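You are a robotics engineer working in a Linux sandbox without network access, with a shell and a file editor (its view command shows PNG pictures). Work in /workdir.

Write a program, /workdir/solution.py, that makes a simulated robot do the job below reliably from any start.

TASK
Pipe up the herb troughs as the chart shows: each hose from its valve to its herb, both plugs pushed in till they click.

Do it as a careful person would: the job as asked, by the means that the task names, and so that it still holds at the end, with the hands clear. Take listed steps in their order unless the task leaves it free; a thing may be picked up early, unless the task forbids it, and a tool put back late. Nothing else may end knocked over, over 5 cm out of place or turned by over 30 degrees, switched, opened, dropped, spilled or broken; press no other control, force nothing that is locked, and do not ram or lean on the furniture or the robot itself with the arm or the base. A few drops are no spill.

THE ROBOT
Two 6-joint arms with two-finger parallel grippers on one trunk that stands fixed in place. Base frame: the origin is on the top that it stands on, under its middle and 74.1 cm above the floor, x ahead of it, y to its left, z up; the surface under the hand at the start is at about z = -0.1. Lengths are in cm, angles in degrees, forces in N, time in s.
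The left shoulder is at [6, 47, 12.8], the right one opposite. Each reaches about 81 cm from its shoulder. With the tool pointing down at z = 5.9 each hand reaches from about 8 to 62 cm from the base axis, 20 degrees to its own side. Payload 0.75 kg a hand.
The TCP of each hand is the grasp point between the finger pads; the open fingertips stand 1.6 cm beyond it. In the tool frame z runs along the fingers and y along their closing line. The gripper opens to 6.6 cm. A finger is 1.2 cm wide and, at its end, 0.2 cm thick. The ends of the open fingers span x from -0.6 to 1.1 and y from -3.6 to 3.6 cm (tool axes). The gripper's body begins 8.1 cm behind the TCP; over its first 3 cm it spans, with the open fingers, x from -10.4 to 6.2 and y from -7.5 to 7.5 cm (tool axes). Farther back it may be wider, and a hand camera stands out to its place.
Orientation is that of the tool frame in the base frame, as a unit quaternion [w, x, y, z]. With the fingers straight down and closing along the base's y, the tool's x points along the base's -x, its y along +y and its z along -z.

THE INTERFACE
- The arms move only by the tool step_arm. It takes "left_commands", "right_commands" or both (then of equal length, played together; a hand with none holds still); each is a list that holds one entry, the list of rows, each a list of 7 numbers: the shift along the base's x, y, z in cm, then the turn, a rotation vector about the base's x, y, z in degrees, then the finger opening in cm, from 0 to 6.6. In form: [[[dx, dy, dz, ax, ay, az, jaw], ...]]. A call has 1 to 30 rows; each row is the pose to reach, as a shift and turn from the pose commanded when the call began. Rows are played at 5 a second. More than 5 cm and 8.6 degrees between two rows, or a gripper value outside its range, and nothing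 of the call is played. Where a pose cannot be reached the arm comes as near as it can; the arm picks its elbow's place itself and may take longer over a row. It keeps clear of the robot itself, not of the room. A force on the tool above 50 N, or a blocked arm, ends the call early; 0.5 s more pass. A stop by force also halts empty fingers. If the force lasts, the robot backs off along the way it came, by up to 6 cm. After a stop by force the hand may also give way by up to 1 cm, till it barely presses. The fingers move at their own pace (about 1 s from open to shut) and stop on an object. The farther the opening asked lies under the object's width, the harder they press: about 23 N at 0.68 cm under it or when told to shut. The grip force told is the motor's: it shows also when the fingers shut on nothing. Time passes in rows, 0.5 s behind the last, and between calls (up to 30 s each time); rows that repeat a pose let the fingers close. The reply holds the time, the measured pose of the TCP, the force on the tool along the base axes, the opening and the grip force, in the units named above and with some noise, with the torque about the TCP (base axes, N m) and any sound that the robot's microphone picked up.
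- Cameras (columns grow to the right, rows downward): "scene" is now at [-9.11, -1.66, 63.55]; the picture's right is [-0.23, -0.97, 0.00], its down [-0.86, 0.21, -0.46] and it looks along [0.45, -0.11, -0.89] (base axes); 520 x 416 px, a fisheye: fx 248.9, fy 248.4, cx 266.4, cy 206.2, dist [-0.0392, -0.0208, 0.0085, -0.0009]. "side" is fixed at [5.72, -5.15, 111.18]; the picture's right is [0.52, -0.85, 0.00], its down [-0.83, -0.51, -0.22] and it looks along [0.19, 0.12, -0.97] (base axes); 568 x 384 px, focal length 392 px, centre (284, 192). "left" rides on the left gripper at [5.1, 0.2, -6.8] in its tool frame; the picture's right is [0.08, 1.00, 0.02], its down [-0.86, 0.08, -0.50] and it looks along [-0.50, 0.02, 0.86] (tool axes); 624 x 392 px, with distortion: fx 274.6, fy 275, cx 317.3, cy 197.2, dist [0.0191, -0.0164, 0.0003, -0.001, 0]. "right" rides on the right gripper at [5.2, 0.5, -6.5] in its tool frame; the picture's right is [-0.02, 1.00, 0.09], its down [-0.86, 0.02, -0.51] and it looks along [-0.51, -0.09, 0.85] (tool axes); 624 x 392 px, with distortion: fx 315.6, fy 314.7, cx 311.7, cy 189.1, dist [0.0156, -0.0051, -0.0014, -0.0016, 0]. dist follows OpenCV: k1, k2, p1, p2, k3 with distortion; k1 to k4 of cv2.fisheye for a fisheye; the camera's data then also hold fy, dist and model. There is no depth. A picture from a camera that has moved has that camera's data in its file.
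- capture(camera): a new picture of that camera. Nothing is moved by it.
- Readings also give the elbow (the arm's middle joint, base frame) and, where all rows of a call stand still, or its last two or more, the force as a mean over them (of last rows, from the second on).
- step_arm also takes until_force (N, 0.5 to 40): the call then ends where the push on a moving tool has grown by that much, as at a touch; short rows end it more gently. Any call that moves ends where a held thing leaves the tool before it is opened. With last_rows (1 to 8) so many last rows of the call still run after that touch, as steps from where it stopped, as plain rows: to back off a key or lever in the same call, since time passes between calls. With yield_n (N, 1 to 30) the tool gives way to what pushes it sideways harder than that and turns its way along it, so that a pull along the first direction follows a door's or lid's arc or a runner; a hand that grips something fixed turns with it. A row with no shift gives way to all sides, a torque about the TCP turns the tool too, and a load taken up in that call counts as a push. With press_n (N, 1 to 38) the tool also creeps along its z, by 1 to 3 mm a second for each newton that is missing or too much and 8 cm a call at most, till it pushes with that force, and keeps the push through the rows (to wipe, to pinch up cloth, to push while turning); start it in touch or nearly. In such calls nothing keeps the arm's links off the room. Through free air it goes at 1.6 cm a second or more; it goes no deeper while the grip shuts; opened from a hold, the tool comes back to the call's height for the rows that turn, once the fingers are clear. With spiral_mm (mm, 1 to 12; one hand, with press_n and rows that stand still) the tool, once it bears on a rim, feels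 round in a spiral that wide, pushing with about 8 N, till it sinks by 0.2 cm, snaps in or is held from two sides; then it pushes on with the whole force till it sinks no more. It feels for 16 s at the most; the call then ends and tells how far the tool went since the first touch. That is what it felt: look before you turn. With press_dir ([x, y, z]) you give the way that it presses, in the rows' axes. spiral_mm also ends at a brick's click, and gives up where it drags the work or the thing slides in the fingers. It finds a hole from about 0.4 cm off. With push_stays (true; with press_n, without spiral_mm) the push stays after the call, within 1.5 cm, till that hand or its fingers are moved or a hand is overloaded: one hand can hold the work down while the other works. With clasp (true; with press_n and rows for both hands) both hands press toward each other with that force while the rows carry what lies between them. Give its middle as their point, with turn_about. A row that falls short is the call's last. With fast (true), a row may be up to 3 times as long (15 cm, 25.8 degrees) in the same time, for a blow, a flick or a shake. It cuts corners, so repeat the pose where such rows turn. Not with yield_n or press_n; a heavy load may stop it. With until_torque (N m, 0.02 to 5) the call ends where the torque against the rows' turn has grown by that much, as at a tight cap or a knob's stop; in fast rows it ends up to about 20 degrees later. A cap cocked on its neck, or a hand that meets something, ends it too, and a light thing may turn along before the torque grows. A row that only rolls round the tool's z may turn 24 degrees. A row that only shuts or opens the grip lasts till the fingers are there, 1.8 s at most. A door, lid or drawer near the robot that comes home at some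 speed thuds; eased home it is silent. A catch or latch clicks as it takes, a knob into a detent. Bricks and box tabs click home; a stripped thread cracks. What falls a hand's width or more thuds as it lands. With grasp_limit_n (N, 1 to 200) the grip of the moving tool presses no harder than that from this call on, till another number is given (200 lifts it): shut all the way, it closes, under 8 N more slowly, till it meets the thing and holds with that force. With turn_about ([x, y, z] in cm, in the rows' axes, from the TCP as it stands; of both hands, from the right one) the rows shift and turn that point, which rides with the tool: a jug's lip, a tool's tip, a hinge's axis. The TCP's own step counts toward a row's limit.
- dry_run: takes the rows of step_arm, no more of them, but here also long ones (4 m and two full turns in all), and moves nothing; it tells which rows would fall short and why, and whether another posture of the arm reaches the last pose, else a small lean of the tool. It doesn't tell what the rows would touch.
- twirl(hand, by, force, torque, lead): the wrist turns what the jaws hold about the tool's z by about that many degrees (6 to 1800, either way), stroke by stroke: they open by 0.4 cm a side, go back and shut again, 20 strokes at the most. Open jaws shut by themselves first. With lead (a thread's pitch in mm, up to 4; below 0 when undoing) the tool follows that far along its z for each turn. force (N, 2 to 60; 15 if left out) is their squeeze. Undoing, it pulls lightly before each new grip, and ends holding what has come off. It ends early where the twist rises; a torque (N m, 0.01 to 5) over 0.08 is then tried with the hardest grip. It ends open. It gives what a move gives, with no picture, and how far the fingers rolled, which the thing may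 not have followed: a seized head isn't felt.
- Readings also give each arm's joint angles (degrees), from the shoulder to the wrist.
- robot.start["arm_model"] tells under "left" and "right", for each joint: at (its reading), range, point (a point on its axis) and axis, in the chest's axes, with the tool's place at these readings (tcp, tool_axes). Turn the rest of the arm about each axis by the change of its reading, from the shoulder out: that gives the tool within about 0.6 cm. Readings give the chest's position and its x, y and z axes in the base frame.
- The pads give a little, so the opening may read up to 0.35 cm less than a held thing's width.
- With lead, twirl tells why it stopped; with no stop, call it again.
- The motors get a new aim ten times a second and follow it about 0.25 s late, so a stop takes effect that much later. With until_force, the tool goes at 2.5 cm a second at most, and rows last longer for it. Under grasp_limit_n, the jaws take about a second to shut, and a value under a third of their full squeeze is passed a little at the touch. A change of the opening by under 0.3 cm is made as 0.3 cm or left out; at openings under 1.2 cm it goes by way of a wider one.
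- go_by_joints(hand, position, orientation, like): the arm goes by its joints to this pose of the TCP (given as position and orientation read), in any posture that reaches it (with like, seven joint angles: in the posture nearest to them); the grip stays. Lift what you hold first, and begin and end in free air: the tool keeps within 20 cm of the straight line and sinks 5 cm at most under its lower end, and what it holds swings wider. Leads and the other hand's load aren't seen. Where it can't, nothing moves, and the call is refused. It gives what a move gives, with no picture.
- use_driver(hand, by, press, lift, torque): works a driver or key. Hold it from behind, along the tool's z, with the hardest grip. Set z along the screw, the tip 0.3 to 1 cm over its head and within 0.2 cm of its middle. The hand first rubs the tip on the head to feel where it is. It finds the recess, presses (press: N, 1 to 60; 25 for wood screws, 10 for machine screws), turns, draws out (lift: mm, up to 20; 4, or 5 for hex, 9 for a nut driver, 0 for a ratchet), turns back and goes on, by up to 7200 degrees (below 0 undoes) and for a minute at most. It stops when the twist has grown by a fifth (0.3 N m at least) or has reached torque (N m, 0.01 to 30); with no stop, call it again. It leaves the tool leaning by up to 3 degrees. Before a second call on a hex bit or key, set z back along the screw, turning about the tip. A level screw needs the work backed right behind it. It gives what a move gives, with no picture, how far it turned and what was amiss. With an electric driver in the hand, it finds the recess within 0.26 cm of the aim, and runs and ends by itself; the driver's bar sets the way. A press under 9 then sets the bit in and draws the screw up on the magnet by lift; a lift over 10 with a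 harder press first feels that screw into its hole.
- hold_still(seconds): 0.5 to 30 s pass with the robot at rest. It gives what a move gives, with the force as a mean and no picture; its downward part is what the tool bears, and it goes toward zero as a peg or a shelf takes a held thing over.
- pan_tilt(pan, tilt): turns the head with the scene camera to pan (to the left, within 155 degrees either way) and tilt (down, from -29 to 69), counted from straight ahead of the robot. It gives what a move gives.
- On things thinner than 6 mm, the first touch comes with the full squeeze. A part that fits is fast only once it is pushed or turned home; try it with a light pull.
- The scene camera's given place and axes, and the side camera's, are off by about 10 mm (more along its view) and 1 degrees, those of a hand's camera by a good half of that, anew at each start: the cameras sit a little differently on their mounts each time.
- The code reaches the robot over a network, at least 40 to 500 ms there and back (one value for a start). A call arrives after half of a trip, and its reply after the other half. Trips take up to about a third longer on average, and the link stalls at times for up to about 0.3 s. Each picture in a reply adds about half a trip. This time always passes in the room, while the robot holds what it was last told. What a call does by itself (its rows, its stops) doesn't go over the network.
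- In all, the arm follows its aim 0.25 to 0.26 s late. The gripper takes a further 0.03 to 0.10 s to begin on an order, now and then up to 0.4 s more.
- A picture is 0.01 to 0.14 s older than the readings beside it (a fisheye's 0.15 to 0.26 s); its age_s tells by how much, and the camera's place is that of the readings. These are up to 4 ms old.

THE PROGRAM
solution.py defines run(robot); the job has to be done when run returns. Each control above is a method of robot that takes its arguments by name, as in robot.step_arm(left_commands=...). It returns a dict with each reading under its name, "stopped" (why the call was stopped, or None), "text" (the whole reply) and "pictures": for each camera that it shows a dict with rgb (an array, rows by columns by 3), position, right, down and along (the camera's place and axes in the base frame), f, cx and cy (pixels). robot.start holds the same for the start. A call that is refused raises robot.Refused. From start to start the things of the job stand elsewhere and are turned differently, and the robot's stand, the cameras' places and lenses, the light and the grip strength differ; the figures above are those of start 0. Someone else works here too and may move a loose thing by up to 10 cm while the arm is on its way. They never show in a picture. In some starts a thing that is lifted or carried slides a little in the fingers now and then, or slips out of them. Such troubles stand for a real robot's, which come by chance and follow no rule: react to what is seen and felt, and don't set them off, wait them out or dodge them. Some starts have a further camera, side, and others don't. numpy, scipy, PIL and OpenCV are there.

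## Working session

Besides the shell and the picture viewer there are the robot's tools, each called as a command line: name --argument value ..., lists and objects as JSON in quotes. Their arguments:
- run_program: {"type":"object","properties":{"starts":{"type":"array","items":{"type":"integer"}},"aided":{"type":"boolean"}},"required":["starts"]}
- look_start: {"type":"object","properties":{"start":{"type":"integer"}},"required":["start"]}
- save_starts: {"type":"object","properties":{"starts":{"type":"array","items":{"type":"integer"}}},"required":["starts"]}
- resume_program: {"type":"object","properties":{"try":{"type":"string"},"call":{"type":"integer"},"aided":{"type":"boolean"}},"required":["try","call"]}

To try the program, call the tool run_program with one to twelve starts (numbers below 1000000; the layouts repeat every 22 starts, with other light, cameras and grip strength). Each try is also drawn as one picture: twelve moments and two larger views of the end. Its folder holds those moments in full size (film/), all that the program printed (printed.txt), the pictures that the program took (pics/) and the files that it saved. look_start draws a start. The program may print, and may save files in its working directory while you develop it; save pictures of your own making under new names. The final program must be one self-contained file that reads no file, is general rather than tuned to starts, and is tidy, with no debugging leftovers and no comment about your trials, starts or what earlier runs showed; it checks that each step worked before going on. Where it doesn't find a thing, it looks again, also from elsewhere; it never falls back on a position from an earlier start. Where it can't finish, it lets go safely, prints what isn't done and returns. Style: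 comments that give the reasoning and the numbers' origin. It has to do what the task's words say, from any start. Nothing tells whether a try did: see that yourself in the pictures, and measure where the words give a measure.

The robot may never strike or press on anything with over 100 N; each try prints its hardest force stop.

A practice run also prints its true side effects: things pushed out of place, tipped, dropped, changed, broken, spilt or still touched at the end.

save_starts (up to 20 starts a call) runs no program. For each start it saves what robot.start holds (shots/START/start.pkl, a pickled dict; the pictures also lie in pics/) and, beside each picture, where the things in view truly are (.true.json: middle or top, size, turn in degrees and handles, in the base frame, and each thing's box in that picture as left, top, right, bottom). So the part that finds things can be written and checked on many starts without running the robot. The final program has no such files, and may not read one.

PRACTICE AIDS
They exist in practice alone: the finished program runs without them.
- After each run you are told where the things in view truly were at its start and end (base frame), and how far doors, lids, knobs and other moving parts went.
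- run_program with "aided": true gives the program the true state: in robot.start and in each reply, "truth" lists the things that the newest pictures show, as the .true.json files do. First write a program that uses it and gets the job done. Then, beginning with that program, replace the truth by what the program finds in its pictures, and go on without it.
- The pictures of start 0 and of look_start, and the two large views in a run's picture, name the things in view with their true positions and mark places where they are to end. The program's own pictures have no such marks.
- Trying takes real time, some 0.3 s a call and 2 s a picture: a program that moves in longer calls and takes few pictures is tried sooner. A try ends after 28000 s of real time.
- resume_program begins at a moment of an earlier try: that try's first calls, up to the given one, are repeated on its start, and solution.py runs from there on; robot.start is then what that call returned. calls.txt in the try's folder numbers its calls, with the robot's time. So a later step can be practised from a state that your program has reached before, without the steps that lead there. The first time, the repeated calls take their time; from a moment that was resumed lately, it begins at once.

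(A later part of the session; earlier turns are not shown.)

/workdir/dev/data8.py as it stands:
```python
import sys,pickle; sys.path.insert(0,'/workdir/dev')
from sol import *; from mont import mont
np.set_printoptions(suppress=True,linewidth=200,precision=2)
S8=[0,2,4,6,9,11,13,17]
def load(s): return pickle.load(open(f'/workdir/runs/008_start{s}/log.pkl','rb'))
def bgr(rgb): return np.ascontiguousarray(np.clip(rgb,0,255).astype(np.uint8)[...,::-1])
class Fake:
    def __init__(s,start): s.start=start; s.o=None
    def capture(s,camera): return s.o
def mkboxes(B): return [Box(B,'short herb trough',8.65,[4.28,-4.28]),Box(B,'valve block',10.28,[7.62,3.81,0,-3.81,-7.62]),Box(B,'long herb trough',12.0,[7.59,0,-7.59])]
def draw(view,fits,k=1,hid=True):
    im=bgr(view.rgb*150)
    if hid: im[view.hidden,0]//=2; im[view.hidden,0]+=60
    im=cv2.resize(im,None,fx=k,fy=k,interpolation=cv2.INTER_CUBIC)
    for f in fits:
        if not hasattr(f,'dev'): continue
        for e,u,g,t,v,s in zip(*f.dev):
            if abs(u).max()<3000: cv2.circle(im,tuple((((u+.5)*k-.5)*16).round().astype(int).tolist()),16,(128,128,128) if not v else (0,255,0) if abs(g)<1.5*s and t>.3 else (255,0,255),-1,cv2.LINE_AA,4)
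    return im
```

```bash
cd /workdir; cat parts/10_base.py parts/20_arm.py
```

```text
"""Pipes up the herb troughs as the chart shows.

1. The head's camera finds the chart, the valve block and the troughs. The hands'
   cameras measure the boxes closely and read their labels, which are matched with the chart.
2. Hose by hose, each plug is picked up, carried to its socket, lined up by the
   hand's camera and twisted in under a light push until it is heard to click.
   A plug that lies awkwardly is first pulled clear, or laid down for the other hand.
3. A box that has slid is put back, and a last look measures how deep each plug sits.

The arms are soft and their readings a centimetre off, while a socket allows about
2 mm. So all fine work is steered by pictures that show plug and socket together.
Lengths are in cm, angles in degrees, forces in N.
"""
import collections
import contextlib
import itertools

import cv2
import numpy as np
from scipy import ndimage
from scipy.optimize import linear_sum_assignment
from scipy.spatial.transform import Rotation

# ---------------------------------------------------------------------------
# Dimensions (cm), measured on rectified pictures of the parts. All parts share
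# one size factor of a few percent, which is estimated while surveying.
# ---------------------------------------------------------------------------
BODY_R, BODY_HALF = 0.70, 1.28      # the plug's coloured barrel
SPIGOT_R, TIP = 0.25, 2.275         # TIP: barrel's middle to the spigot's end
SLEEVE_R, SLEEVE_END_R = 0.45, 0.33  # the black sleeve, as long as the spigot
HOSE_R = 0.25
SEATED = 0.9                        # how deep the spigot is when it clicks
SOCKET_Z, LABEL_Z = 4.6, 7.08       # above the table, on all three boxes
HOLE_R, DISC_R = 0.29, 1.015        # a socket's hole; the black disc round it on a trough
LABEL_HALF = (2.78, 0.73)
FACE = 4.62                         # a box's middle to its front face

UP = np.array([0.0, 0.0, 1.0])
SIGNS = np.array([-1.0, 1.0])
TOOL_DOWN = np.diag([-1.0, 1.0, -1.0])
FINGER_END = 1.6                    # fingertips beyond the TCP
JAW_OPEN, JAW = 6.6, 2.4            # JAW: 5 mm beside the barrel; wider jaws scoop up hoses
GENTLY = np.zeros(3)                # the push of a move that may touch something
COLOURS = ("red", "yellow", "blue", "white", "orange")
CAMERA_ERROR = np.array([0.8, 0.8, 1.3, 1.0, 1.0, 1.0])    # cm and degrees, as the robot's data say


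class Setback(Exception):
    """A step did not work; the caller makes the hand safe and tries anew."""


def turn(vector):
    """Rotation matrix of a rotation vector in degrees."""
    return cv2.Rodrigues(np.radians(np.asarray(vector, float)))[0]


def turn_of(matrix):
    return np.degrees(Rotation.from_matrix(matrix).as_rotvec())


def square_up(matrix):
    """The rotation nearest to a matrix of rounded axes."""
    u, _, vt = np.linalg.svd(matrix)
    return u @ vt


def norm(v):
    return np.linalg.norm(v, axis=-1)


def unit(v):
    return v / (norm(v)[..., None] + 1e-12)


def ramp(value, low, high):
    return np.clip((value - low) / (high - low), 0, 1)


def cheapest(options):
    """Sorts tuples that begin with a cost, and leaves out the impossible ones."""
    return sorted((option for option in options if option[0] < np.inf), key=lambda option: option[0])


def wrap(angle):
    return (angle + 180.0) % 360.0 - 180.0


def heading(yaw, pitch=0.0):
    yaw, pitch = np.radians(yaw), np.radians(pitch)
    return np.array([np.cos(yaw) * np.cos(pitch), np.sin(yaw) * np.cos(pitch), np.sin(pitch)])


def yaw_of(v):
    return np.degrees(np.arctan2(v[1], v[0]))


def pitch_of(v):
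    return np.degrees(np.arctan2(v[2], norm(v[:2])))


def attitude(yaw, tilt):
    """Tool axes with the fingers closing across yaw and pointing forward by tilt."""
    return turn([0, 0, yaw]) @ turn([0, -tilt, 0]) @ TOOL_DOWN


def between(poses, cm, degrees):
    """Poses after the first, on straight lines through the others, at most that far apart."""
    steps = []
    for (p0, r0), (p1, r1) in zip(poses, poses[1:]):
        shift, spin = np.subtract(p1, p0), turn_of(r1 @ r0.T)
        n = max(1, int(np.ceil(max(norm(shift) / cm, norm(spin) / degrees))))
        steps += [(p0 + shift * k / n, turn(spin * k / n) @ r0) for k in range(1, n + 1)]
    return steps


# ---------------------------------------------------------------------------
# The arms
# ---------------------------------------------------------------------------
class Chain:
    """Kinematics of one arm, from the robot's own arm model."""

    JOINTS = [0, 1, 3, 4, 5, 6]     # the model's third entry is a locked joint

    def __init__(self, model, chest):
        self.at = np.array(model["at"])[self.JOINTS]
        self.range = np.array(model["range"])[self.JOINTS]
        self.points = np.array(model["point"])[self.JOINTS] + chest
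        self.axes = unit(np.array(model["axis"])[self.JOINTS])
        self.tcp = np.array(model["tcp"]) + chest
        self.tool = square_up(np.array(model["tool_axes"]).T)

    def links(self, q):
        """TCP, tool axes, and each joint's point and axis."""
        rot, shift = np.eye(3), np.zeros(3)
        points, axes = np.empty((6, 3)), np.empty((6, 3))
        for k in range(6):
            points[k], axes[k] = rot @ self.points[k] + shift, rot @ self.axes[k]
            rot = rot @ turn(self.axes[k] * (q[k] - self.at[k]))
            shift = points[k] - rot @ self.points[k]
        return rot @ self.tcp + shift, rot @ self.tool, points, axes

    def pose(self, q):
        return self.links(q)[:2]

    def stretch(self, q):
        """How far the wrist is from the shoulder: 60.6 cm with a straight elbow."""
        points = self.links(q)[2]
        return norm(points[4] - points[1])

    def solve(self, p, rot, q):
        """Joint angles near q that give the pose, or None if there are none."""
        q = np.array(q, float)
        for _ in range(25):
            tcp, tool, points, axes = self.links(q)
            error = np.r_[p - tcp, np.degrees(cv2.Rodrigues(rot @ tool.T)[0].ravel())]
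            if abs(error).max() < 2e-3:
                return q
            jac = np.vstack([np.radians(np.cross(axes, tcp - points).T), axes.T])
            step = np.linalg.solve(jac.T @ jac + 1e-5 * np.eye(6), jac.T @ error)
            q += step * min(1.0, 25.0 / abs(step).max())
        return None

    def follow(self, q, poses):
        """Joint angles for a run of poses that starts near q, or None."""
        track = []
        for p, rot in poses:
            q = self.solve(p, rot, q)
            if q is None:
                return None
            track.append(q)
        return np.array(track)

    def allows(self, track, margin):
        """Whether there is a track, and it keeps so many degrees from the joints' ends."""
        return track is not None and ((track > self.range[:, 0] + margin) & (track < self.range[:, 1] - margin)).all()


class Friction:
    """Learns by how much each joint's command has to lead the joint.

    A joint only moves once its command leads it by a friction angle, over a
    degree at the shoulder, and it sags with its load by as much again: each is
    a centimetre at the fingers. One Kalman filter per joint fits
    lead = way * (a + b * load) + c * load + d to every move that is made.
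    """

    # Starting values (degrees) from stepping each joint to and fro.
    STICK = np.array([0.15, 1.1, 0.4, 0.12, 0.15, 0.05])
    SAG = np.array([0.0, 0.6, 0.5, 0.0, 0.0, 0.0])

    def __init__(self, chain):
        self.chain = chain
        self.state = np.c_[self.STICK, np.zeros(6), self.SAG, np.zeros(6)]
        self.cov = np.array([np.diag(np.square([0.3 * k, 0.3 * k, 0.6, 0.2])) for k in self.STICK])

    def terms(self, q, way):
        _, _, points, axes = self.chain.links(q)
        load = np.cross(axes, points[5] - points)[:, 2] / 50.0    # about 1 at full stretch
        return np.c_[way, way * abs(load), load, np.ones(6)]

    def lead(self, q, way):
        return (self.terms(q, way) * self.state).sum(axis=1)

    def learn(self, q, way, lead, usable, travel):
        for j, h in enumerate(self.terms(q, way)):
            self.cov[j, 3, 3] += 0.05 ** 2 + (0.01 * travel) ** 2
            if usable[j]:
                gain = self.cov[j] @ h / (h @ self.cov[j] @ h + 0.12 ** 2)
                self.state[j] += gain * np.clip(lead[j] - h @ self.state[j], -1.5, 1.5)
                self.cov[j] -= np.outer(gain, h @ self.cov[j])


class Arm:
    """Moves one soft arm and keeps its latest readings.

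    The fingers are up to 1.5 cm and 6 degrees from where the motors say. That is
    modelled as an error in each joint: a fixed part, and a part that wanders
    with the posture. Both are learnt from what the hand's camera sees.
    """

    ROW_CM, ROW_DEG, ROWS = 4.8, 8.3, 30    # within step_arm's 5 cm, 8.6 deg, 30 rows
    STIFFNESS = np.array([270, 270, 270, 90, 90, 40])   # N cm per degree, with the fingers pinned
    WANDER = np.array([0.2, 0.3, 0.3, 0.6, 0.6, 0.6])   # degrees: a few mm each at the fingers

    def __init__(self, robot, name, belief):
        self.robot, self.name, self.belief = robot, name, belief
        self.side = 1 if name == "left" else -1
        self.chain = Chain(robot.start["arm_model"][name], np.array(robot.start["chest position"]))
        self.shoulder, self.friction = self.chain.points[1], Friction(self.chain)
        self.offsets = belief.add(0, [1.0, 0.7, 0.7, 3.0, 3.0, 3.0])
        self.wander = belief.add(0, self.WANDER)
        self.mount = belief.add(0, 0.6 * CAMERA_ERROR)
        self.way = np.zeros(6)      # the way each joint was last turned
        self.heard_click, self.table_colour = False, None
        self.q_read = np.array(robot.start[name + "_joint angles"], float)[Chain.JOINTS]
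        self.read(robot.start)
        p, rot = self.aim = self.chain.pose(self.q_read)
        place, axes = camera_pose(robot.start["pictures"][name])
        self.camera = ((place - p) @ rot, rot.T @ axes)     # in the tool's frame
        self.jaw = min(self.opening, JAW_OPEN)

    @property
    def q(self):
        return self.q_read + self.belief.x[self.offsets] + self.belief.x[self.wander]

    def pose(self):
        return self.chain.pose(self.q)

    def read(self, reply):
        w, x, y, z = reply[self.name + "_orientation"]
        self.note_pose(np.array(reply[self.name + "_position"]), Rotation.from_quat([x, y, z, w]).as_matrix(),
                       np.array(reply[self.name + "_joint angles"], float)[Chain.JOINTS])
        self.opening = reply[self.name + "_opening"]
        heard = str(reply.get("heard"))     # a plug that is drawn out again pops
        self.heard_click = (self.heard_click or "snap" in heard or "click" in heard) and "pop" not in heard

    def note_pose(self, p, rot, near):
        # The pose is told more finely than the joint angles, so refine them by it.
        q = self.chain.solve(p, rot, near)
        q = near if q is None else q
        self.belief.fade(self.wander, np.exp(-(0.1 + abs(q - self.q_read).max()) / 60), self.WANDER)
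        self.q_read = q

    def look(self):
        picture = self.robot.capture(camera=self.name)["pictures"][self.name]
        # The arm may have crept since its last reply; the camera's place tells.
        place, axes = camera_pose(picture)
        rot = axes @ self.camera[1].T
        self.note_pose(place - rot @ self.camera[0], rot, self.q_read)
        view = View(picture, self.belief, self.mount, self)
        if self.table_colour is None:
            self.table_colour = view.table_colour
        Fingers(self).hide(view)
        return view

    def look_wide(self):
        """A picture with the fingers spread, out of the camera's way."""
        with self.opened(JAW_OPEN):
            return self.look()

    def command(self, poses, rest=2):
        """Commands straight lines through the poses (as the motors count), then rests."""
        rows = between([self.aim, *poses], self.ROW_CM, self.ROW_DEG)
        rows += [(rows or [self.aim])[-1]] * rest
        while rows:
            p0, r0 = self.aim
            # A row's turn counts from the call's start and must stay under half a turn.
            part = list(itertools.takewhile(lambda row: norm(turn_of(row[1] @ r0.T)) < 150, rows[:self.ROWS]))
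            rows = rows[len(part):]
            table = [[*map(float, p - p0), *map(float, turn_of(r @ r0.T)), float(self.jaw)] for p, r in part]
            reply = self.robot.step_arm(**{self.name + "_commands": [table]})
            self.read(reply)
            self.aim = part[-1]
            if reply["stopped"]:
                self.aim = self.chain.pose(self.q_read)
                raise Setback(f"the {self.name} arm {reply['stopped']}")
            if any("out of reach" in key for key in reply):
                # The command now stands where the arm got to; how far beyond is not told.
                self.aim = self.chain.pose(self.q_read + self.friction.lead(self.q_read, self.way))
                raise Setback(f"the {self.name} arm fell short of a pose")

    def anchor(self, pose=None):
        """Sets the commanded pose to a known one, as step_arm only takes changes. The
        arm goes there by its joints, which is safe only high up, and bends its wrist down."""
        p, rot = pose or self.aim
        x, y, z, w = Rotation.from_matrix(rot).as_quat()
        like = np.insert(self.chain.at, 2, 0.0).tolist()
        self.read(self.robot.go_by_joints(hand=self.name, position=p.tolist(), orientation=[w, x, y, z], like=like))
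        self.aim = p, rot

    def give(self, q):
        """The degrees by which each joint gives way to a newton at the fingers, along x, y and z."""
        tcp, _, points, axes = self.chain.links(q)
        return np.cross(axes, tcp - points) / self.STIFFNESS[:, None]

    def move(self, p, rot, via=(), pace=1.0, push=None):
        """Goes to a pose, allowing for the joints' errors and friction.
        push is a force (N) to exert meanwhile. It is None in free air, and only
        such moves tell anything about the friction. Returns the force that holds
        the fingers back, judged by how far the joints stay behind."""
        start = self.q_read
        track = self.chain.follow(self.q, between([self.pose(), *via, (p, rot)], 3.0 * pace, 6.0 * pace))
        if not self.chain.allows(track, 2):
            raise Setback(f"a pose is out of the {self.name} arm's reach")
        track = track - (self.q - start)
        rows = []
        for before, q in zip([start, *track], track):
            way, self.way = self.way, np.where(abs(q - before) < 0.03, self.way, np.sign(q - before))
            lead = self.friction.lead(q, self.way)
            if push is not None:
                # Just aiming deeper would push away from the shoulder, as the arm is
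                # seven times stiffer that way than across; so each joint gets its share.
                lead += self.give(q) @ push
            if pace < 1 and (way != self.way).sum() > bool(rows):
                # Joints that turn back take up their lead first, or the wrist would run ahead.
                rows.append(self.chain.pose(before + lead))
            rows.append(self.chain.pose(q + lead))
        self.command(rows)
        if push is None:
            seen = q + lead - self.q_read
            usable = (self.way * (self.q_read - start) > 0.1) | (self.way * (seen - lead) > 0)
            self.friction.learn(self.q_read, self.way, seen, usable, abs(q - start)[:3].max())
        return np.linalg.lstsq(self.give(q), q - self.q_read, rcond=None)[0]

    def tow(self, poses, step, most, push=None):
        """Goes through the poses in steps, but turns back where a hose holds the fingers
        with over most N: it would drag a box along. A free move reads up to 2 N, seldom
        more, so a second reading has to agree. Tells whether it got through."""
        steps = [self.pose(), *between([self.pose(), *poses], step, 30)]
        for before, pose in zip(steps, steps[1:]):
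            way = unit(pose[0] - before[0]) * [1, 1, 0]
            if all(self.move(*pose, push=push) @ way > most for _ in range(2)):
                self.move(*before, push=GENTLY)
                return False
        return True

    def settle(self, p, rot):
        """Goes to a pose, and corrects till it is within a millimetre."""
        for _ in range(3):
            at, axes = self.pose()
            if norm(at - p) < 0.1 and norm(turn_of(axes @ rot.T)) < 1.5:
                break
            self.move(p, rot, pace=0.3)
            if norm(self.pose()[0] - p) > 0.9:      # a free arm misses by 0.6 cm at most
                raise Setback("something is in the hand's way")

    def set_jaw(self, jaw):
        if jaw != self.jaw:
            self.jaw = jaw
            self.command([], rest=4)

    @contextlib.contextmanager
    def opened(self, jaw):
        """Has the fingers at another opening than the usual one for a while."""
        try:
            yield self.set_jaw(jaw)
        finally:
            self.set_jaw(JAW)
```

```bash
cd /workdir; cat parts/50_plan.py; sed -n '/^class Plug/,$p' parts/40_things.py
```

```text
# ---------------------------------------------------------------------------
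# Choosing postures and ways that keep clear of the room
# ---------------------------------------------------------------------------
# Balls (x, y, z, radius; tool frame) that cover the nearly shut fingers, and the
# hand: the fingers' rail, motor, camera, the bracket opposite it, and the wrist.
FINGERS = np.array([[x * front, y * side, z, r] for front in (1, -1) for side in (1, -1) for x, y, z, r in
                    [(0.2, 1.1, 1.1, 0.5), (0.5, 1.5, -0.7, 0.8), (0.8, 2.0, -2.4, 1.15),
                     (1.0, 2.5, -4.4, 1.6), (1.0, 3.0, -6.4, 2.0)]])
HAND = np.array([[0, 5.3, -9, 2.9], [0, -5.3, -9, 2.9], [0, 0, -11, 3.5], [5.3, 0, -7.6, 1.7],
                 [-6.5, 0, -11.5, 2.7], [-9.5, 0, -12, 3.0], [0, 0, -15, 3.5], [0, 0, -19, 4.3]])
PADDING = 0.4                           # by about so much the hand's balls are too large
MARGIN = 1.2                            # things that the hand's camera doesn't measure are known no better
CARRY = 3.0                             # a carried plug's height above the sockets
LEASH = 31.0                            # any hose spans this: the shortest is 40 cm long, and bends at both ends


def backed(p, rot, by=4.0):
    """A hand's pose, drawn back along its fingers."""
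    return p - by * rot[:, 2], rot


def plug_axes(yaw, pitch, roll):
    return turn([0, 0, yaw]) @ turn([0, -pitch, 0]) @ turn([roll, 0, 0])


def grip_pose(place, yaw, tilt, roll=0.0, pitch=0.0):
    """The hand's pose for a plug. The fingertips reach down to half a millimetre
    above its underside, and the pads cross it a little ahead of its middle,
    which leaves the spigot less leverage to tip it in the grip."""
    sin, cos = np.sin(np.radians(tilt)), np.cos(np.radians(tilt))
    height = FINGER_END * cos + max(0.6 * sin, -0.4 * sin) - BODY_R + 0.05
    axes = plug_axes(yaw, pitch, roll)
    return place + axes @ [0.15 - height * sin / cos, 0, height], axes @ attitude(0, tilt)


class Planner:
    """Rates postures, and finds ways between them."""

    def __init__(self, boxes, chart, plug):
        self.boxes, self.chart, self.plug = boxes, chart, plug
        self.tether = None      # where the plug's hose is fixed, if its other end is connected

    def without(self, box):
        return Planner(box.others, self.chart, self.plug)

    def obstacles(self):
        """Origins, axes, lower and upper corners of the blocks to keep out of."""
        origin, axes = self.chart.frame()
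        level = origin, turn([0, 0, yaw_of(axes[:, 0])])
        # The chart stands in the middle of a niche 122 cm wide, on two feet.
        blocks = [((origin, axes), cuboid([-0.3, 30], 22 * SIGNS, [-0.7, 31])),
                  (level, cuboid([14, 40], [-70, 70], [-20, 90])),
                  ((np.zeros(3), np.eye(3)), cuboid([-12, 5], [-5, 5], [-5, 75]))]      # the robot's post
        for side in (1, -1):
            blocks += [(level, cuboid([-90, 40], [60 * side, 90 * side], [-20, 90])),
                       (level, cuboid([-1.5, 14], [16 * side, 18.5 * side], [-20, -11]))]
        for box in self.boxes:
            # Behind a plug that is in, the hose is still stiff where it begins to droop.
            plugs = [cuboid([-FACE - length, -FACE], y + radius * SIGNS, SOCKET_Z - droop + radius * SIGNS)
                     for y in box.filled for length, radius, droop in ((3.4, 0.6, 0), (6, 0.3, 0.5))]
            blocks += [((box.frame()[0], turn([0, 0, box.yaw])), part * box.belief.size) for part in box.bulk + plugs]
        return [np.array(column) for column in zip(*[(*frame, c.min(axis=0), c.max(axis=0)) for frame, c in blocks])]

    def gaps(self, points):
        origins, axes, low, high = self.obstacles()
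        local = np.einsum("nbi,bij->nbj", points[:, None] - origins, axes)
        return norm(local - np.clip(local, low, high)).min(axis=1)

    def span(self, places):
        """How far the plug's hose has to reach from its fixed end."""
        return 0.0 if self.tether is None else norm(places - self.tether)

    def clearance(self, arm, track, margin=0.0, load=()):
        """The least room, less the margin, that the fingers with their load
        (more balls) have along a track, and that the rest of the arm has."""
        balls, centres = np.vstack([*load, FINGERS, HAND]), []
        for q in track:
            tcp, tool, joints, _ = arm.chain.links(q)
            centres.append(np.vstack([tcp + balls[:, :3] @ tool.T, np.linspace(joints[4], joints[2], 6)]))
        centres, hand = np.array(centres), slice(len(balls) - len(HAND), len(balls))
        gaps = self.gaps(centres.reshape(-1, 3)).reshape(len(track), -1) - np.reshape(margin, (-1, 1))
        # The robot keeps the hand out of a drum round the arm's foot (sounded with dry_run).
        aside, above = norm(centres[:, hand, :2] - arm.chain.points[0, :2]), centres[:, hand, 2]
        drum = np.hypot(np.maximum(aside - 13, 0), np.maximum(above - 11.5, 0))
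        gaps[:, hand] = np.min([gaps[:, hand], drum, above - arm.belief.table], axis=0)
        room = gaps.min(axis=0) - np.r_[balls[:, 3], np.full(5, 3.5), 6.0]      # forearm and elbow
        return room[:hand.start].min(), room[hand.start:].min()

    def strain(self, arm, track, margin):
        """0 for easy postures, a few units for awkward ones, inf for impossible ones."""
        if not arm.chain.allows(track, 6):
            return np.inf
        fingers, hand = self.clearance(arm, track, margin)
        stretch = max(map(arm.chain.stretch, track))
        if fingers < 0 or hand < -PADDING or stretch > 59.7:
            return np.inf
        straight_wrist = ramp(abs(track[:, 4]).min(), 22, 4)    # there its rolling joints must spin
        return (2 * ramp(hand, 1.5, 0) + 2 * ramp(hand, 0, -PADDING) + 2 * ramp(stretch, 56, 60)
                + 4 * straight_wrist ** 2 + ramp(abs(track[:, 3]).max(), 100, 170))

    def rate(self, arm, poses, margin=MARGIN):
        """The strain of a short run of poses, in the posture with the wrist bent down."""
        shoulder, (p, rot) = arm.chain.points[0], poses[0]
        swing = wrap(yaw_of(p - 20 * rot[:, 2] - shoulder) - yaw_of(arm.chain.tcp - shoulder))
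        q = arm.chain.at + [swing * arm.chain.axes[0, 2], 0, 0, 0, 0, 0]
        lead_in = arm.chain.follow(q, between([arm.chain.pose(q), poses[0]], 15, 25))
        if lead_in is None:
            return np.inf
        return self.strain(arm, arm.chain.follow(wrap(lead_in[-1]), poses), margin)

    def route(self, arm, goal):
        """Poses to pass on the way to the goal: none if the straight line is
        free, else the shortest detour. Height counts double, since lifting a
        plug drags its hose about. None if there is no way."""
        (p0, r0), (p1, r1) = arm.pose(), goal
        halfway = turn(turn_of(r1 @ r0.T) / 2) @ r0
        middles = (p0 + p1) / 2 + cuboid([6, 0, -6, -12, -20], [-16, -8, 0, 8, 16], [0, 6, 13])
        detour = norm(middles - p0) + norm(middles - p1) + middles[:, 2]
        middles = middles[np.argsort(detour)]
        high = [np.r_[p[:2], max(p[2], 22.0)] for p in (p0, p1)]
        options = [[], *([(middle, halfway)] for middle in middles), [(p0 + 6 * UP, r0), (p1 + 6 * UP, r1)],
                   [(high[0], r0), (high[1], r1)]]
        # The wrist may have to turn the long way round.
        options += [[(high[0], r0), ((high[0] + high[1]) / 2, attitude(yaw, 0)), (high[1], r1)] for yaw in (0, 90, -90)]
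        load = ()
        if self.plug.arm is arm:
            load = np.c_[(self.plug.world(cuboid([-2, 0.7, 2], [0], [0])) - p0) @ r0, [0.4, 0.7, 0.2]]
            leash = max(self.span(p0), self.span(p1), LEASH) + 1      # no detour may draw the hose taut
            options = [via for via in options if all(self.span(p) < leash for p, _ in via)]
        ways = []
        for via in options:
            poses = between([(p0, r0), *via, goal], 3.0, 6.0)
            track = arm.chain.follow(arm.q, poses)
            if not arm.chain.allows(track, 5) or abs(np.diff([arm.q, *track], axis=0)).max() > 35:
                continue
            # A moving arm strays by a centimetre or two. The first step is
            # excused: the hand may start close to something.
            first = int(len(track) > 1)
            stray = [0.25 * max(min(norm(p - p0) - 3, norm(p - p1)), 0) for p, _ in poses[first:]]
            for margin in (0.0, 0.6, 1.4, 2.9):
                fingers, hand = self.clearance(arm, track[first:], np.minimum(stray, margin), load)
                if fingers < 0 or hand < -PADDING:
                    break
                ways.append((margin, via))
            else:
                return via
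        return max(ways, key=lambda way: way[0], default=(0, None))[1]

    def go(self, arm, goal):
        via = self.route(arm, goal)
        if via is None:
            raise Setback(f"the {arm.name} arm finds no free way")
        arm.move(*goal, via=via)

    def back_off(self, arm):
        """Makes the small turn of the joints that gains the most room and height."""
        def gain(step):
            return np.minimum(self.clearance(arm, [arm.q + step]), 4).sum() + 0.5 * arm.chain.pose(arm.q + step)[0][2]

        steps = itertools.product(*[(0, -3, 3)] * 3, [0], (0, -6, 6), [0])
        step = max((step for step in steps if arm.chain.allows(arm.q_read + step, 0)), key=gain, default=0)
        arm.command([arm.chain.pose(arm.q_read + step)])


class Plug(Thing):
    """The plug that is being worked on, lying in the room or held by an arm.
    Its frame is at the barrel's middle, with x towards the spigot."""

    BARREL = np.vstack([circle(way * (BODY_HALF - bevel), BODY_R - 0.08 + bevel)
                        for way in SIGNS for bevel in (0, 0.08)])
    SPIGOT = np.vstack([circle(BODY_HALF, SPIGOT_R), circle(TIP - 0.1, SPIGOT_R)])
    SLEEVE = np.vstack([circle(-BODY_HALF, SLEEVE_R), circle(-TIP, SLEEVE_END_R)])
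    HOSE = np.vstack([circle(-TIP, SLEEVE_END_R), circle(-TIP - 2, 2 * HOSE_R)])

    def __init__(self, belief):
        self.belief, self.colour, self.arm = belief, None, None
        self.pose = belief.add(0, np.ones(5))       # place, yaw and pitch
        self.index = np.r_[self.pose, belief.room]

    def expect(self, colour, place, yaw, sigma=(0.6, 0.6, 0.4, 10, 5)):
        """Starts from a rough sighting. The plug may rest on a hose or another plug."""
        self.colour, self.arm = colour, None
        self.belief.reset(self.pose, [*(place - self.belief.table * UP), yaw, 0], sigma)

    def take(self, arm):
        """From now on the plug rides with the hand, whose pads have centred and squared it."""
        (place, axes), (p, rot) = self.frame(), arm.pose()
        x, _, z = (place - p) @ rot
        way = axes[:, 0] @ rot @ TOOL_DOWN
        self.arm = arm
        self.belief.reset(self.pose, [x, 0, z, 180 * (way[0] < 0), pitch_of(way)], [0.2, 0.07, 0.2, 1.0, 4])

    def hide(self, view):
        for part in (self.BARREL, self.SPIGOT, self.SLEEVE, self.HOSE):
            view.hidden |= view.fill(self.world(part), 2)

    @property
    def in_front(self):
        return self.arm is not None

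    @property
    def place(self):
        return self.frame()[0]

    @property
    def way(self):
        return unit(self.frame()[1][:, 0])

    @property
    def tilt(self):
        """The tilt of the hand that holds it, when the plug is level."""
        return -self.belief.x[self.pose[4]]

    def frame(self):
        *place, yaw, pitch = self.belief.x[self.pose]
        axes = self.belief.size * turn([0, 0, yaw]) @ turn([0, -pitch, 0])
        if self.arm is None:
            return place + self.belief.table * UP, axes
        p, rot = self.arm.pose()
        return p + rot @ place, rot @ TOOL_DOWN @ axes

    def edges(self, view):
        return np.vstack([self.outline(view, TINT, self.BARREL, 50, beside=[self.SLEEVE, self.HOSE]),
                          self.outline(view, TINT, self.SLEEVE, 30, -1, beside=[self.HOSE], before=[self.BARREL]),
                          self.outline(view, DARK, self.SLEEVE, 24, beside=[self.HOSE, self.BARREL]),
                          self.outline(view, DARK, self.SPIGOT, 10, beside=[self.BARREL])])

    def features(self, view):
        """In the fingers' shadow the barrel is a third as bright, so contrast is judged locally."""
        features = super().features(view)
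        if features is not None:
            features[TINT] /= np.clip(blur(cv2.dilate(blur(features[TINT], 1), np.ones((15, 15))), 2), 0.4, 1)
        return features


class Chart(Thing):
    """The chart. Its frame is at the middle of its lower edge, with x into the board."""

    colour, in_front = "blue", False
    HALF, HEIGHT, RAISED, LEAN = 21.45, 30.5, 12.6, 12.0
    HEADER = cuboid([0], HALF * SIGNS, [25.7, HEIGHT])
    ROWS = 4.2 + 4.07 * np.arange(4, -1, -1)
    SWATCHES, DIGITS, WORDS = (9.9, -5.6), (18.3, 14.2), (-8.45, -20.6)     # places along y

    def __init__(self, belief):
        self.belief = belief
        self.pose = belief.add(0, np.ones(4))
        self.index = np.r_[self.pose, belief.room]

    def frame(self):
        x, y, z, yaw = self.belief.x[self.pose]
        return np.array([x, y, self.belief.table + z]), turn([0, 0, yaw]) @ turn([0, self.LEAN, 0])

    def edges(self, view):
        swatches = [cuboid([0], y + 2.3 * SIGNS, z + 1.1 * SIGNS) for y in self.SWATCHES for z in self.ROWS]
        return np.vstack([self.outline(view, 0, self.HEADER, 80), *(self.outline(view, 1, s, 8) for s in swatches)])

    def features(self, view):
        return np.array([-view.grey, np.ptp(view.rgb, axis=2)])     # the header is dark, the swatches coloured

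    def locate(self, view):
        """The header is the largest dark patch in front of the back wall."""
        height = self.belief.table + self.RAISED + 27.5
        for pixels in blobs((view.grey < 0.5) & view.fill(cuboid([45, 90], [-35, 35], [height])), 80)[:3]:
            x, y, _ = view.on_level([pixels.mean(axis=0)], height)[0]
            self.belief.reset(self.pose, [x - 5.8, y, self.RAISED, 0], [3, 3, 0.3, 5])
            if learn(view, self):
                return True
        return False

    def read(self, view):
        """Each row's colour, and the pictures of its valve number and its herb."""
        shares = [[view.sample(view.masks[colour], self.world(cuboid([0], self.SWATCHES, z + 0.4 * SIGNS))).mean()
                   for colour in COLOURS] for z in self.ROWS]
        colours = [COLOURS[k] for k in linear_sum_assignment(shares, maximize=True)[1]]
        digits = [lettering(view, self, 0, self.DIGITS, z + 0.35, 2.0) for z in self.ROWS]
        words = [lettering(view, self, 0, self.WORDS, z + 0.3, 2.0) for z in self.ROWS]
        return colours, digits, words


def lettering(view, thing, x, ys, z, half_height, ink=-1):
    """The print in a field of a thing's face, cut to its own extent and brought to
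    a common size; None if any of the field is hidden. ink is 1 for light print."""
    down, across = np.linspace(z + half_height, z - half_height, 40), np.linspace(*ys, 120)
    field = thing.world(cuboid([x], across, down).reshape(120, 40, 3).swapaxes(0, 1))
    if view.sample(~view.hidden, field).min() < 0.99:
        return None
    patch = ink * view.sample(view.grey, field)
    patch -= np.percentile(patch, 20)
    inked = patch > 0.5 * np.percentile(patch, 97)
    rows, columns = np.flatnonzero(inked.mean(axis=1) > 0.08), np.flatnonzero(inked.mean(axis=0) > 0.06)
    if len(rows) < 5 or len(columns) < 5:
        return None
    patch = patch[rows[0]:rows[-1] + 1, columns[0]:columns[-1] + 1]
    patch = blur(cv2.resize(patch, (48, 16), interpolation=cv2.INTER_AREA), 1.0).ravel()
    return unit(patch - patch.mean())


def trace_hose(view, ground, place, yaw, length):
    """Follows the hose from a plug by a beam search for the blackest gently bent
    line. Returns its points, half a centimetre apart, and their blackness."""
    black = np.where(ground, ramp(view.rgb.max(axis=2), 0.55, 0.3), 0.3)      # what is hidden may be hose
    black = blur(black, 0.15 * view.f[0] / norm(place - view.p))
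    paths = np.r_[(place - TIP * heading(yaw))[:2], view.belief.table + 0.4][None, None]
    ways, scores, bends = np.radians([yaw + 180.0]), np.zeros(1), np.radians([0, -5, 5, -12, 12, -22, 22])
    for _ in range(int(2 * length)):
        parent, bend = np.divmod(np.arange(len(ways) * len(bends)), len(bends))
        ways = ways[parent] + bends[bend]
        ends = paths[parent, -1] + 0.5 * np.c_[np.cos(ways), np.sin(ways), 0 * ways]
        # Leaving the picture scores nearly as a hose does, or the path would turn off into another one.
        scores = scores[parent] + view.sample(black - 0.85, ends) - 4 * bends[bend] ** 2
        # Of paths that end alike only the best goes on.
        order = np.argsort(-scores)
        kept = order[np.sort(np.unique(np.c_[8 * ends, 12 * ways][order].round(), axis=0, return_index=True)[1])[:200]]
        paths, ways, scores = np.hstack([paths[parent[kept]], ends[kept, None]]), ways[kept], scores[kept]
    return paths[0], view.sample(black, paths[0])


def find_plugs(view, colour, allowed, most=2):
    """Loose plugs of a colour among the allowed pixels, the clearest first, as
    (place, yaw). A plug is a barrel of colour with a black hose behind it."""
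    mask, tint = view.masks[colour] & allowed, view.rgb @ np.float32(TINTS[colour])
    if colour == "white":   # it differs from the table round it by its brightness alone, most of all in blue
        window = (21, 21) if view.fisheye else (121, 121)
        around = cv2.blur(mask * tint, window) / (cv2.blur(np.float32(mask), window) + 1e-3)
        tint = 2.5 * (tint / (around + 1e-3) - 1.1)
    paint = mask * np.clip(tint / 0.5, 0, 1)
    pixels = np.argwhere(cv2.blur(paint, (3, 3)) > 0.6)[:, ::-1]
    if len(pixels) == 0:
        return []
    places = view.on_level(pixels[::1 + len(pixels) // 800], view.belief.table + BODY_R + 0.1)
    yaws = np.arange(-180, 180, 10)
    turns = np.array([turn([0, 0, yaw]).T for yaw in yaws])

    def mean(image, points):
        return view.sample(image, places[:, None, None] + points @ turns).mean(axis=-1)

    rim = np.vstack([cuboid([-0.8, 0, 0.8], 1.25 * SIGNS, [0]), cuboid(2.1 * SIGNS, 0.5 * SIGNS, [0])])
    dark = allowed * np.clip((0.85 - view.rgb.max(axis=2)) / 0.4, 0, 1)
    score = (mean(paint, cuboid([-1, -0.5, 0, 0.5, 1], [-0.35, 0, 0.35], [0])) - 0.7 * mean(paint, rim)
             + 0.6 * mean(dark, cuboid(np.linspace(-3.8, -1.9, 5), [0], [-0.15]))
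             - 0.25 * mean(dark, cuboid([3.0, 3.5, 4.0], [0], [-0.3])))
    found = []
    while len(found) < most and score.max() > 0.7:      # a clear plug scores about 1.4
        k, way = np.unravel_index(score.argmax(), score.shape)
        found.append((places[k], yaws[way]))
        offsets = (places - places[k]) @ turns[way].T
        score[(abs(offsets[:, 0]) < 2.2) & (abs(offsets[:, 1]) < 1.1)] = 0
    return found
```

```bash
cd /workdir; ls shots | tr '\n' ' '; echo; ls dev; cat dev/fake.py | head -80; cat dev/thawb.py; cat dev/state.py
```

```text
0 1 10 11 12 13 14 15 16 17 18 19 2 20 21 22 23 24 25 26 27 28 29 3 30 31 32 33 34 35 36 37 38 39 4 5 6 7 8 9 
aid.py
an1.py
an_col.py
b.sh
ba.pkl
ba.py
base0.py
base1.py
blob.py
blob_39_283.py
blob_59_414.py
blob_63_291.py
blob_71_171.py
blob_85_1131.py
blob_85_49.py
build.sh
bx.py
cal_box.py
cal_finger.py
cal_fp.py
calib8.py
cam0.py
collect.py
collect2.py
crop.py
d.sh
data8.py
devlog.py
dry.pkl
dump.py
ed.py
ev.py
fake.py
fits.pkl
ins.py
ins2.py
kfit.py
lay.py
lay2.py
layouts.pkl
mont.py
multi.sh
mv.py
mv2.py
o_59.py
o_85.py
o_bar.py
o_bar2.py
o_box.py
o_cyc.py
o_dry.py
o_dump.py
o_gap.py
o_grain.py
o_ins.py
o_j.py
o_lay.py
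o_lift.py
o_noway.py
o_ord.py
o_park.py
o_pick.py
o_plan.py
o_plugfit.py
o_pull.py
o_r2.py
o_reach.py
o_room.py
o_room2.py
o_route.py
o_sv.py
o_take.py
o_top.py
o_trace.py
o_tug.py
o_tug2.py
o_w.py
o_wrist.py
parts_023
parts_025
parts_032
parts_034
parts_037
parts_040
parts_043
parts_048
parts_049
parts_055
pic.py
plugs.pkl
pp.py
replay.py
scenes.py
sight.pkl
sights.py
slide.py
smoke.py
smoke2.py
sol.py
sol025.py
sol_base.py
sol_v1.py
state.py
stiff.py
sum.py
t_ctl.py
t_dry.py
t_hand.py
t_ins.py
t_ins2.py
t_ins3.py
t_job.py
t_k.py
t_lib.py
t_x.py
t_x1.py
thawb.py
top22.pkl
top24.pkl
top28.pkl
top33.pkl
top35.pkl
top39.pkl
tr.py
tracks.py
truths.py
ways.py
x.py
x.sh
xo.sh
import sys,time,glob,os; sys.path.insert(0,'/workdir/dev')
from data8 import *
def layouts():
    f='/workdir/dev/layouts.pkl'; LY=pickle.load(open(f,'rb')) if os.path.exists(f) else {}
    for d in sorted(glob.glob('/workdir/runs/*_start*')):
        s=int(d.split('start')[-1])%22
        if s in LY or int(d.split('/')[-1][:3])<21 or not os.path.exists(d+'/log.pkl'): continue
        B={}
        for e in pickle.load(open(d+'/log.pkl','rb'))['log'][:50]:
            for t in e.get('o',{}).get('truth',[]):
                if t['name'] in('short herb trough','long herb trough','valve block'): B[t['name'][0]]=(t['centre'],wrap(t['yaw']+90),t['size'])
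        if len(B)==3: LY[s]=B
    pickle.dump(LY,open(f,'wb')); return LY
LY=layouts()
CH={0:(53.9,2.5),2:(60,0),3:(60.9,1.4),4:(58.6,1.9),5:(59,-1.2),6:(61.6,-2.2),7:(61.5,5.4),8:(59.1,3.8),9:(62,-1.5),10:(61.9,1.8),11:(56.9,1.2),13:(49.6,4.5),14:(59.5,0),15:(54.8,2.6),16:(56.7,4.6),17:(61.2,3),18:(57.6,11),20:(56.4,-2.8),21:(60,-3.3)}
def job(s):
    rb=Fake(pickle.load(open(f'/workdir/shots/{s}/start.pkl','rb'))); J=Job(rb); L=LY[s%22]; b=J.belief
    for box in J.boxes: c,y,size=L[box.name[0]]; b.x[box.pose]=[c[0],c[1],y]
    b.x[b.room]=[-.4,L['l'][2][0]/24.]
    b.x[J.chart.pose]=[*CH.get(s%22,(57.5,0)),12.6,0]
    l,sh,v=J.boxes
    J.ends=[End(c,v,y) for c,y in zip(COLOURS,v.sockets)]+[End(c,*e) for c,e in zip(COLOURS,[(sh,-4.28),(l,7.59),(sh,4.28),(l,0.),(l,-7.59)])]
    return J
"""load(blobfile) -> (module, job) offline with dev/sol.py"""
import sys,os; sys.path.insert(0,'/workdir/dev')
from replay import *
from data8 import Fake
np.set_printoptions(suppress=True,linewidth=200,precision=1)
def load(blob):
    m=module(os.environ.get('SOL','/workdir/dev/sol.py')); m.TB={}; exec(open('/workdir/dev/'+blob).read(),m.__dict__)
    return m,m.restore(Fake(None))
"""state.py RUNDIR CALL: freezes the Job's state after that call into dev/blob.py (use restore(robot) in a resumed test)"""
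import sys,base64,zlib,copy; sys.path.insert(0,'/workdir/dev')
from replay import *
d=rundir(sys.argv[1]); n=int(sys.argv[2]); m=module(d+'/solution.py'); J=[]
init=m.Job.__init__
def i2(s,r): J.append(s); init(s,r)
m.Job.__init__=i2
S={}
def freeze():
    j=J[0]; pick=lambda o,ks:{k:copy.deepcopy(getattr(o,k)) for k in ks.split() if hasattr(o,k)}
    st={k:v for k,v in R.start.items() if k not in('text',)}; st['pictures']={c:{a:b for a,b in p.items() if a!='rgb'} for c,p in st['pictures'].items()}
    S.update(start=st,x=j.belief.x.copy(),cov=j.belief.cov.copy(),arms=[(pick(a,'way q_read aim jaw opening table_colour bias'),pick(a.friction,'state cov')) for a in j.arms],
      boxes=[pick(b,'filled labels marks home aside') for b in j.boxes],ends=[(e.colour,j.boxes.index(e.box),e.y,pick(e,'clicked pulled setbacks misses')) for e in j.ends],
      plug=(j.plug.colour,j.plug.arm and j.plug.arm.name),TB=m.TB,truth=m.SPY.truth)
class R2(Replay):
    def __getattr__(s,k):
        f=Replay.__getattr__(s,k)
        def g(**kw):
            if s.k>=n: freeze(); raise Done()
            return f(**kw)
        return g
R=R2(d)
try: m.run(R)
except Done: pass
open('/workdir/dev/blob.py','w').write('BLOB='+repr(base64.b64encode(zlib.compress(pickle.dumps(S))))+'''
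def restore(robot):
    import base64,zlib,pickle
    S=pickle.loads(zlib.decompress(base64.b64decode(BLOB))); robot.start=S['start']; j=Job(robot); robot.truth=S['truth']; TB.update(S['TB'])
    n=len(S['x']); j.belief.x[:n]=S['x']; j.belief.cov[:n,:n]=S['cov']
    for a,(u,v) in zip(j.arms,S['arms']): a.__dict__.update(u); a.friction.__dict__.update(v)
    for b,u in zip(j.boxes,S['boxes']): b.__dict__.update(u)
    for c,k,y,u in S['ends']: j.ends.append(End(c,j.boxes[k],y)); j.ends[-1].__dict__.update(u)
    j.plug.colour=S['plug'][0]; j.plug.arm=S['plug'][1] and j.arms[S['plug'][1]=='right']
    return j
def the_end(j,s): return [e for e in j.ends if e.colour[0]+e.box.name[0]==s][0]
''')
print('ok',S['plug'])
```

```bash
cd /workdir; ls runs/055_start133; cat runs/055_start133/dbg.txt | head -30; head -c 1500 runs/055_start133/calls.txt
```

```text
calls.txt
dbg.txt
film
film.png
log.pkl
pics
printed.txt
solution.py
   1     3      moveerr l [-0.05 -0.06  0.67] dq [ 0.12 -0.49 -0.79  0.05  0.28  0.3 ] q [ 22. -22. 101.  -4.  90.  22.]
   3     5      moveerr l [ 0.19  0.05 -0.71] dq [-0.16  0.87  0.61 -0.08 -0.32 -0.13] q [ 16.  -5.  89.   4. 112.  17.]
   4     5       fit p1 Fingers ok 0.97/114 z1.8 
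   7     9       fit p2 Fingers ok 0.93/110 z0.3 
   8    11 PRINT Interrupted: a pose is out of the right arm's reach
  13    18       fit p3 Fingers ok 0.96/114 z0.3 
  16    21       fit p4 Fingers ok 0.92/110 z0.2 
  17    23 PRINT Interrupted: a pose is out of the right arm's reach
  22    30       fit p5 Fingers ok 0.94/114 z0.3 
  25    33       fit p6 Fingers ok 0.91/110 z0.1 
  26    36 PRINT Interrupted: a pose is out of the right arm's reach
  43    71 PRINT Not done: all plugs
  43    71 END cpu 13.62 pics 6
1 2.6 s step_arm
2 3.4 s go_by_joints
3 5.4 s step_arm
4 5.5 s capture
5 7.7 s step_arm
6 8.8 s step_arm
7 8.9 s capture
8 11.0 s step_arm
9 12.4 s step_arm
10 13.2 s go_by_joints
11 16.0 s step_arm
12 18.0 s step_arm
13 18.1 s capture
14 20.0 s step_arm
15 21.2 s step_arm
16 21.3 s capture
17 23.4 s step_arm
18 24.8 s step_arm
19 25.6 s go_by_joints
20 28.0 s step_arm
21 29.9 s step_arm
22 30.0 s capture
23 32.1 s step_arm
24 33.3 s step_arm
25 33.4 s capture
26 35.5 s step_arm
27 37.5 s step_arm
28 39.6 s step_arm
29 41.7 s step_arm
30 43.9 s step_arm
31 46.1 s step_arm
32 48.0 s step_arm
33 50.1 s step_arm
34 52.2 s step_arm
35 53.8 s step_arm
36 55.9 s step_arm
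37 57.9 s step_arm
38 59.7 s step_arm
39 62.0 s step_arm
40 63.8 s step_arm
41 66.1 s step_arm
42 68.2 s step_arm
43 70.6 s step_arm
```

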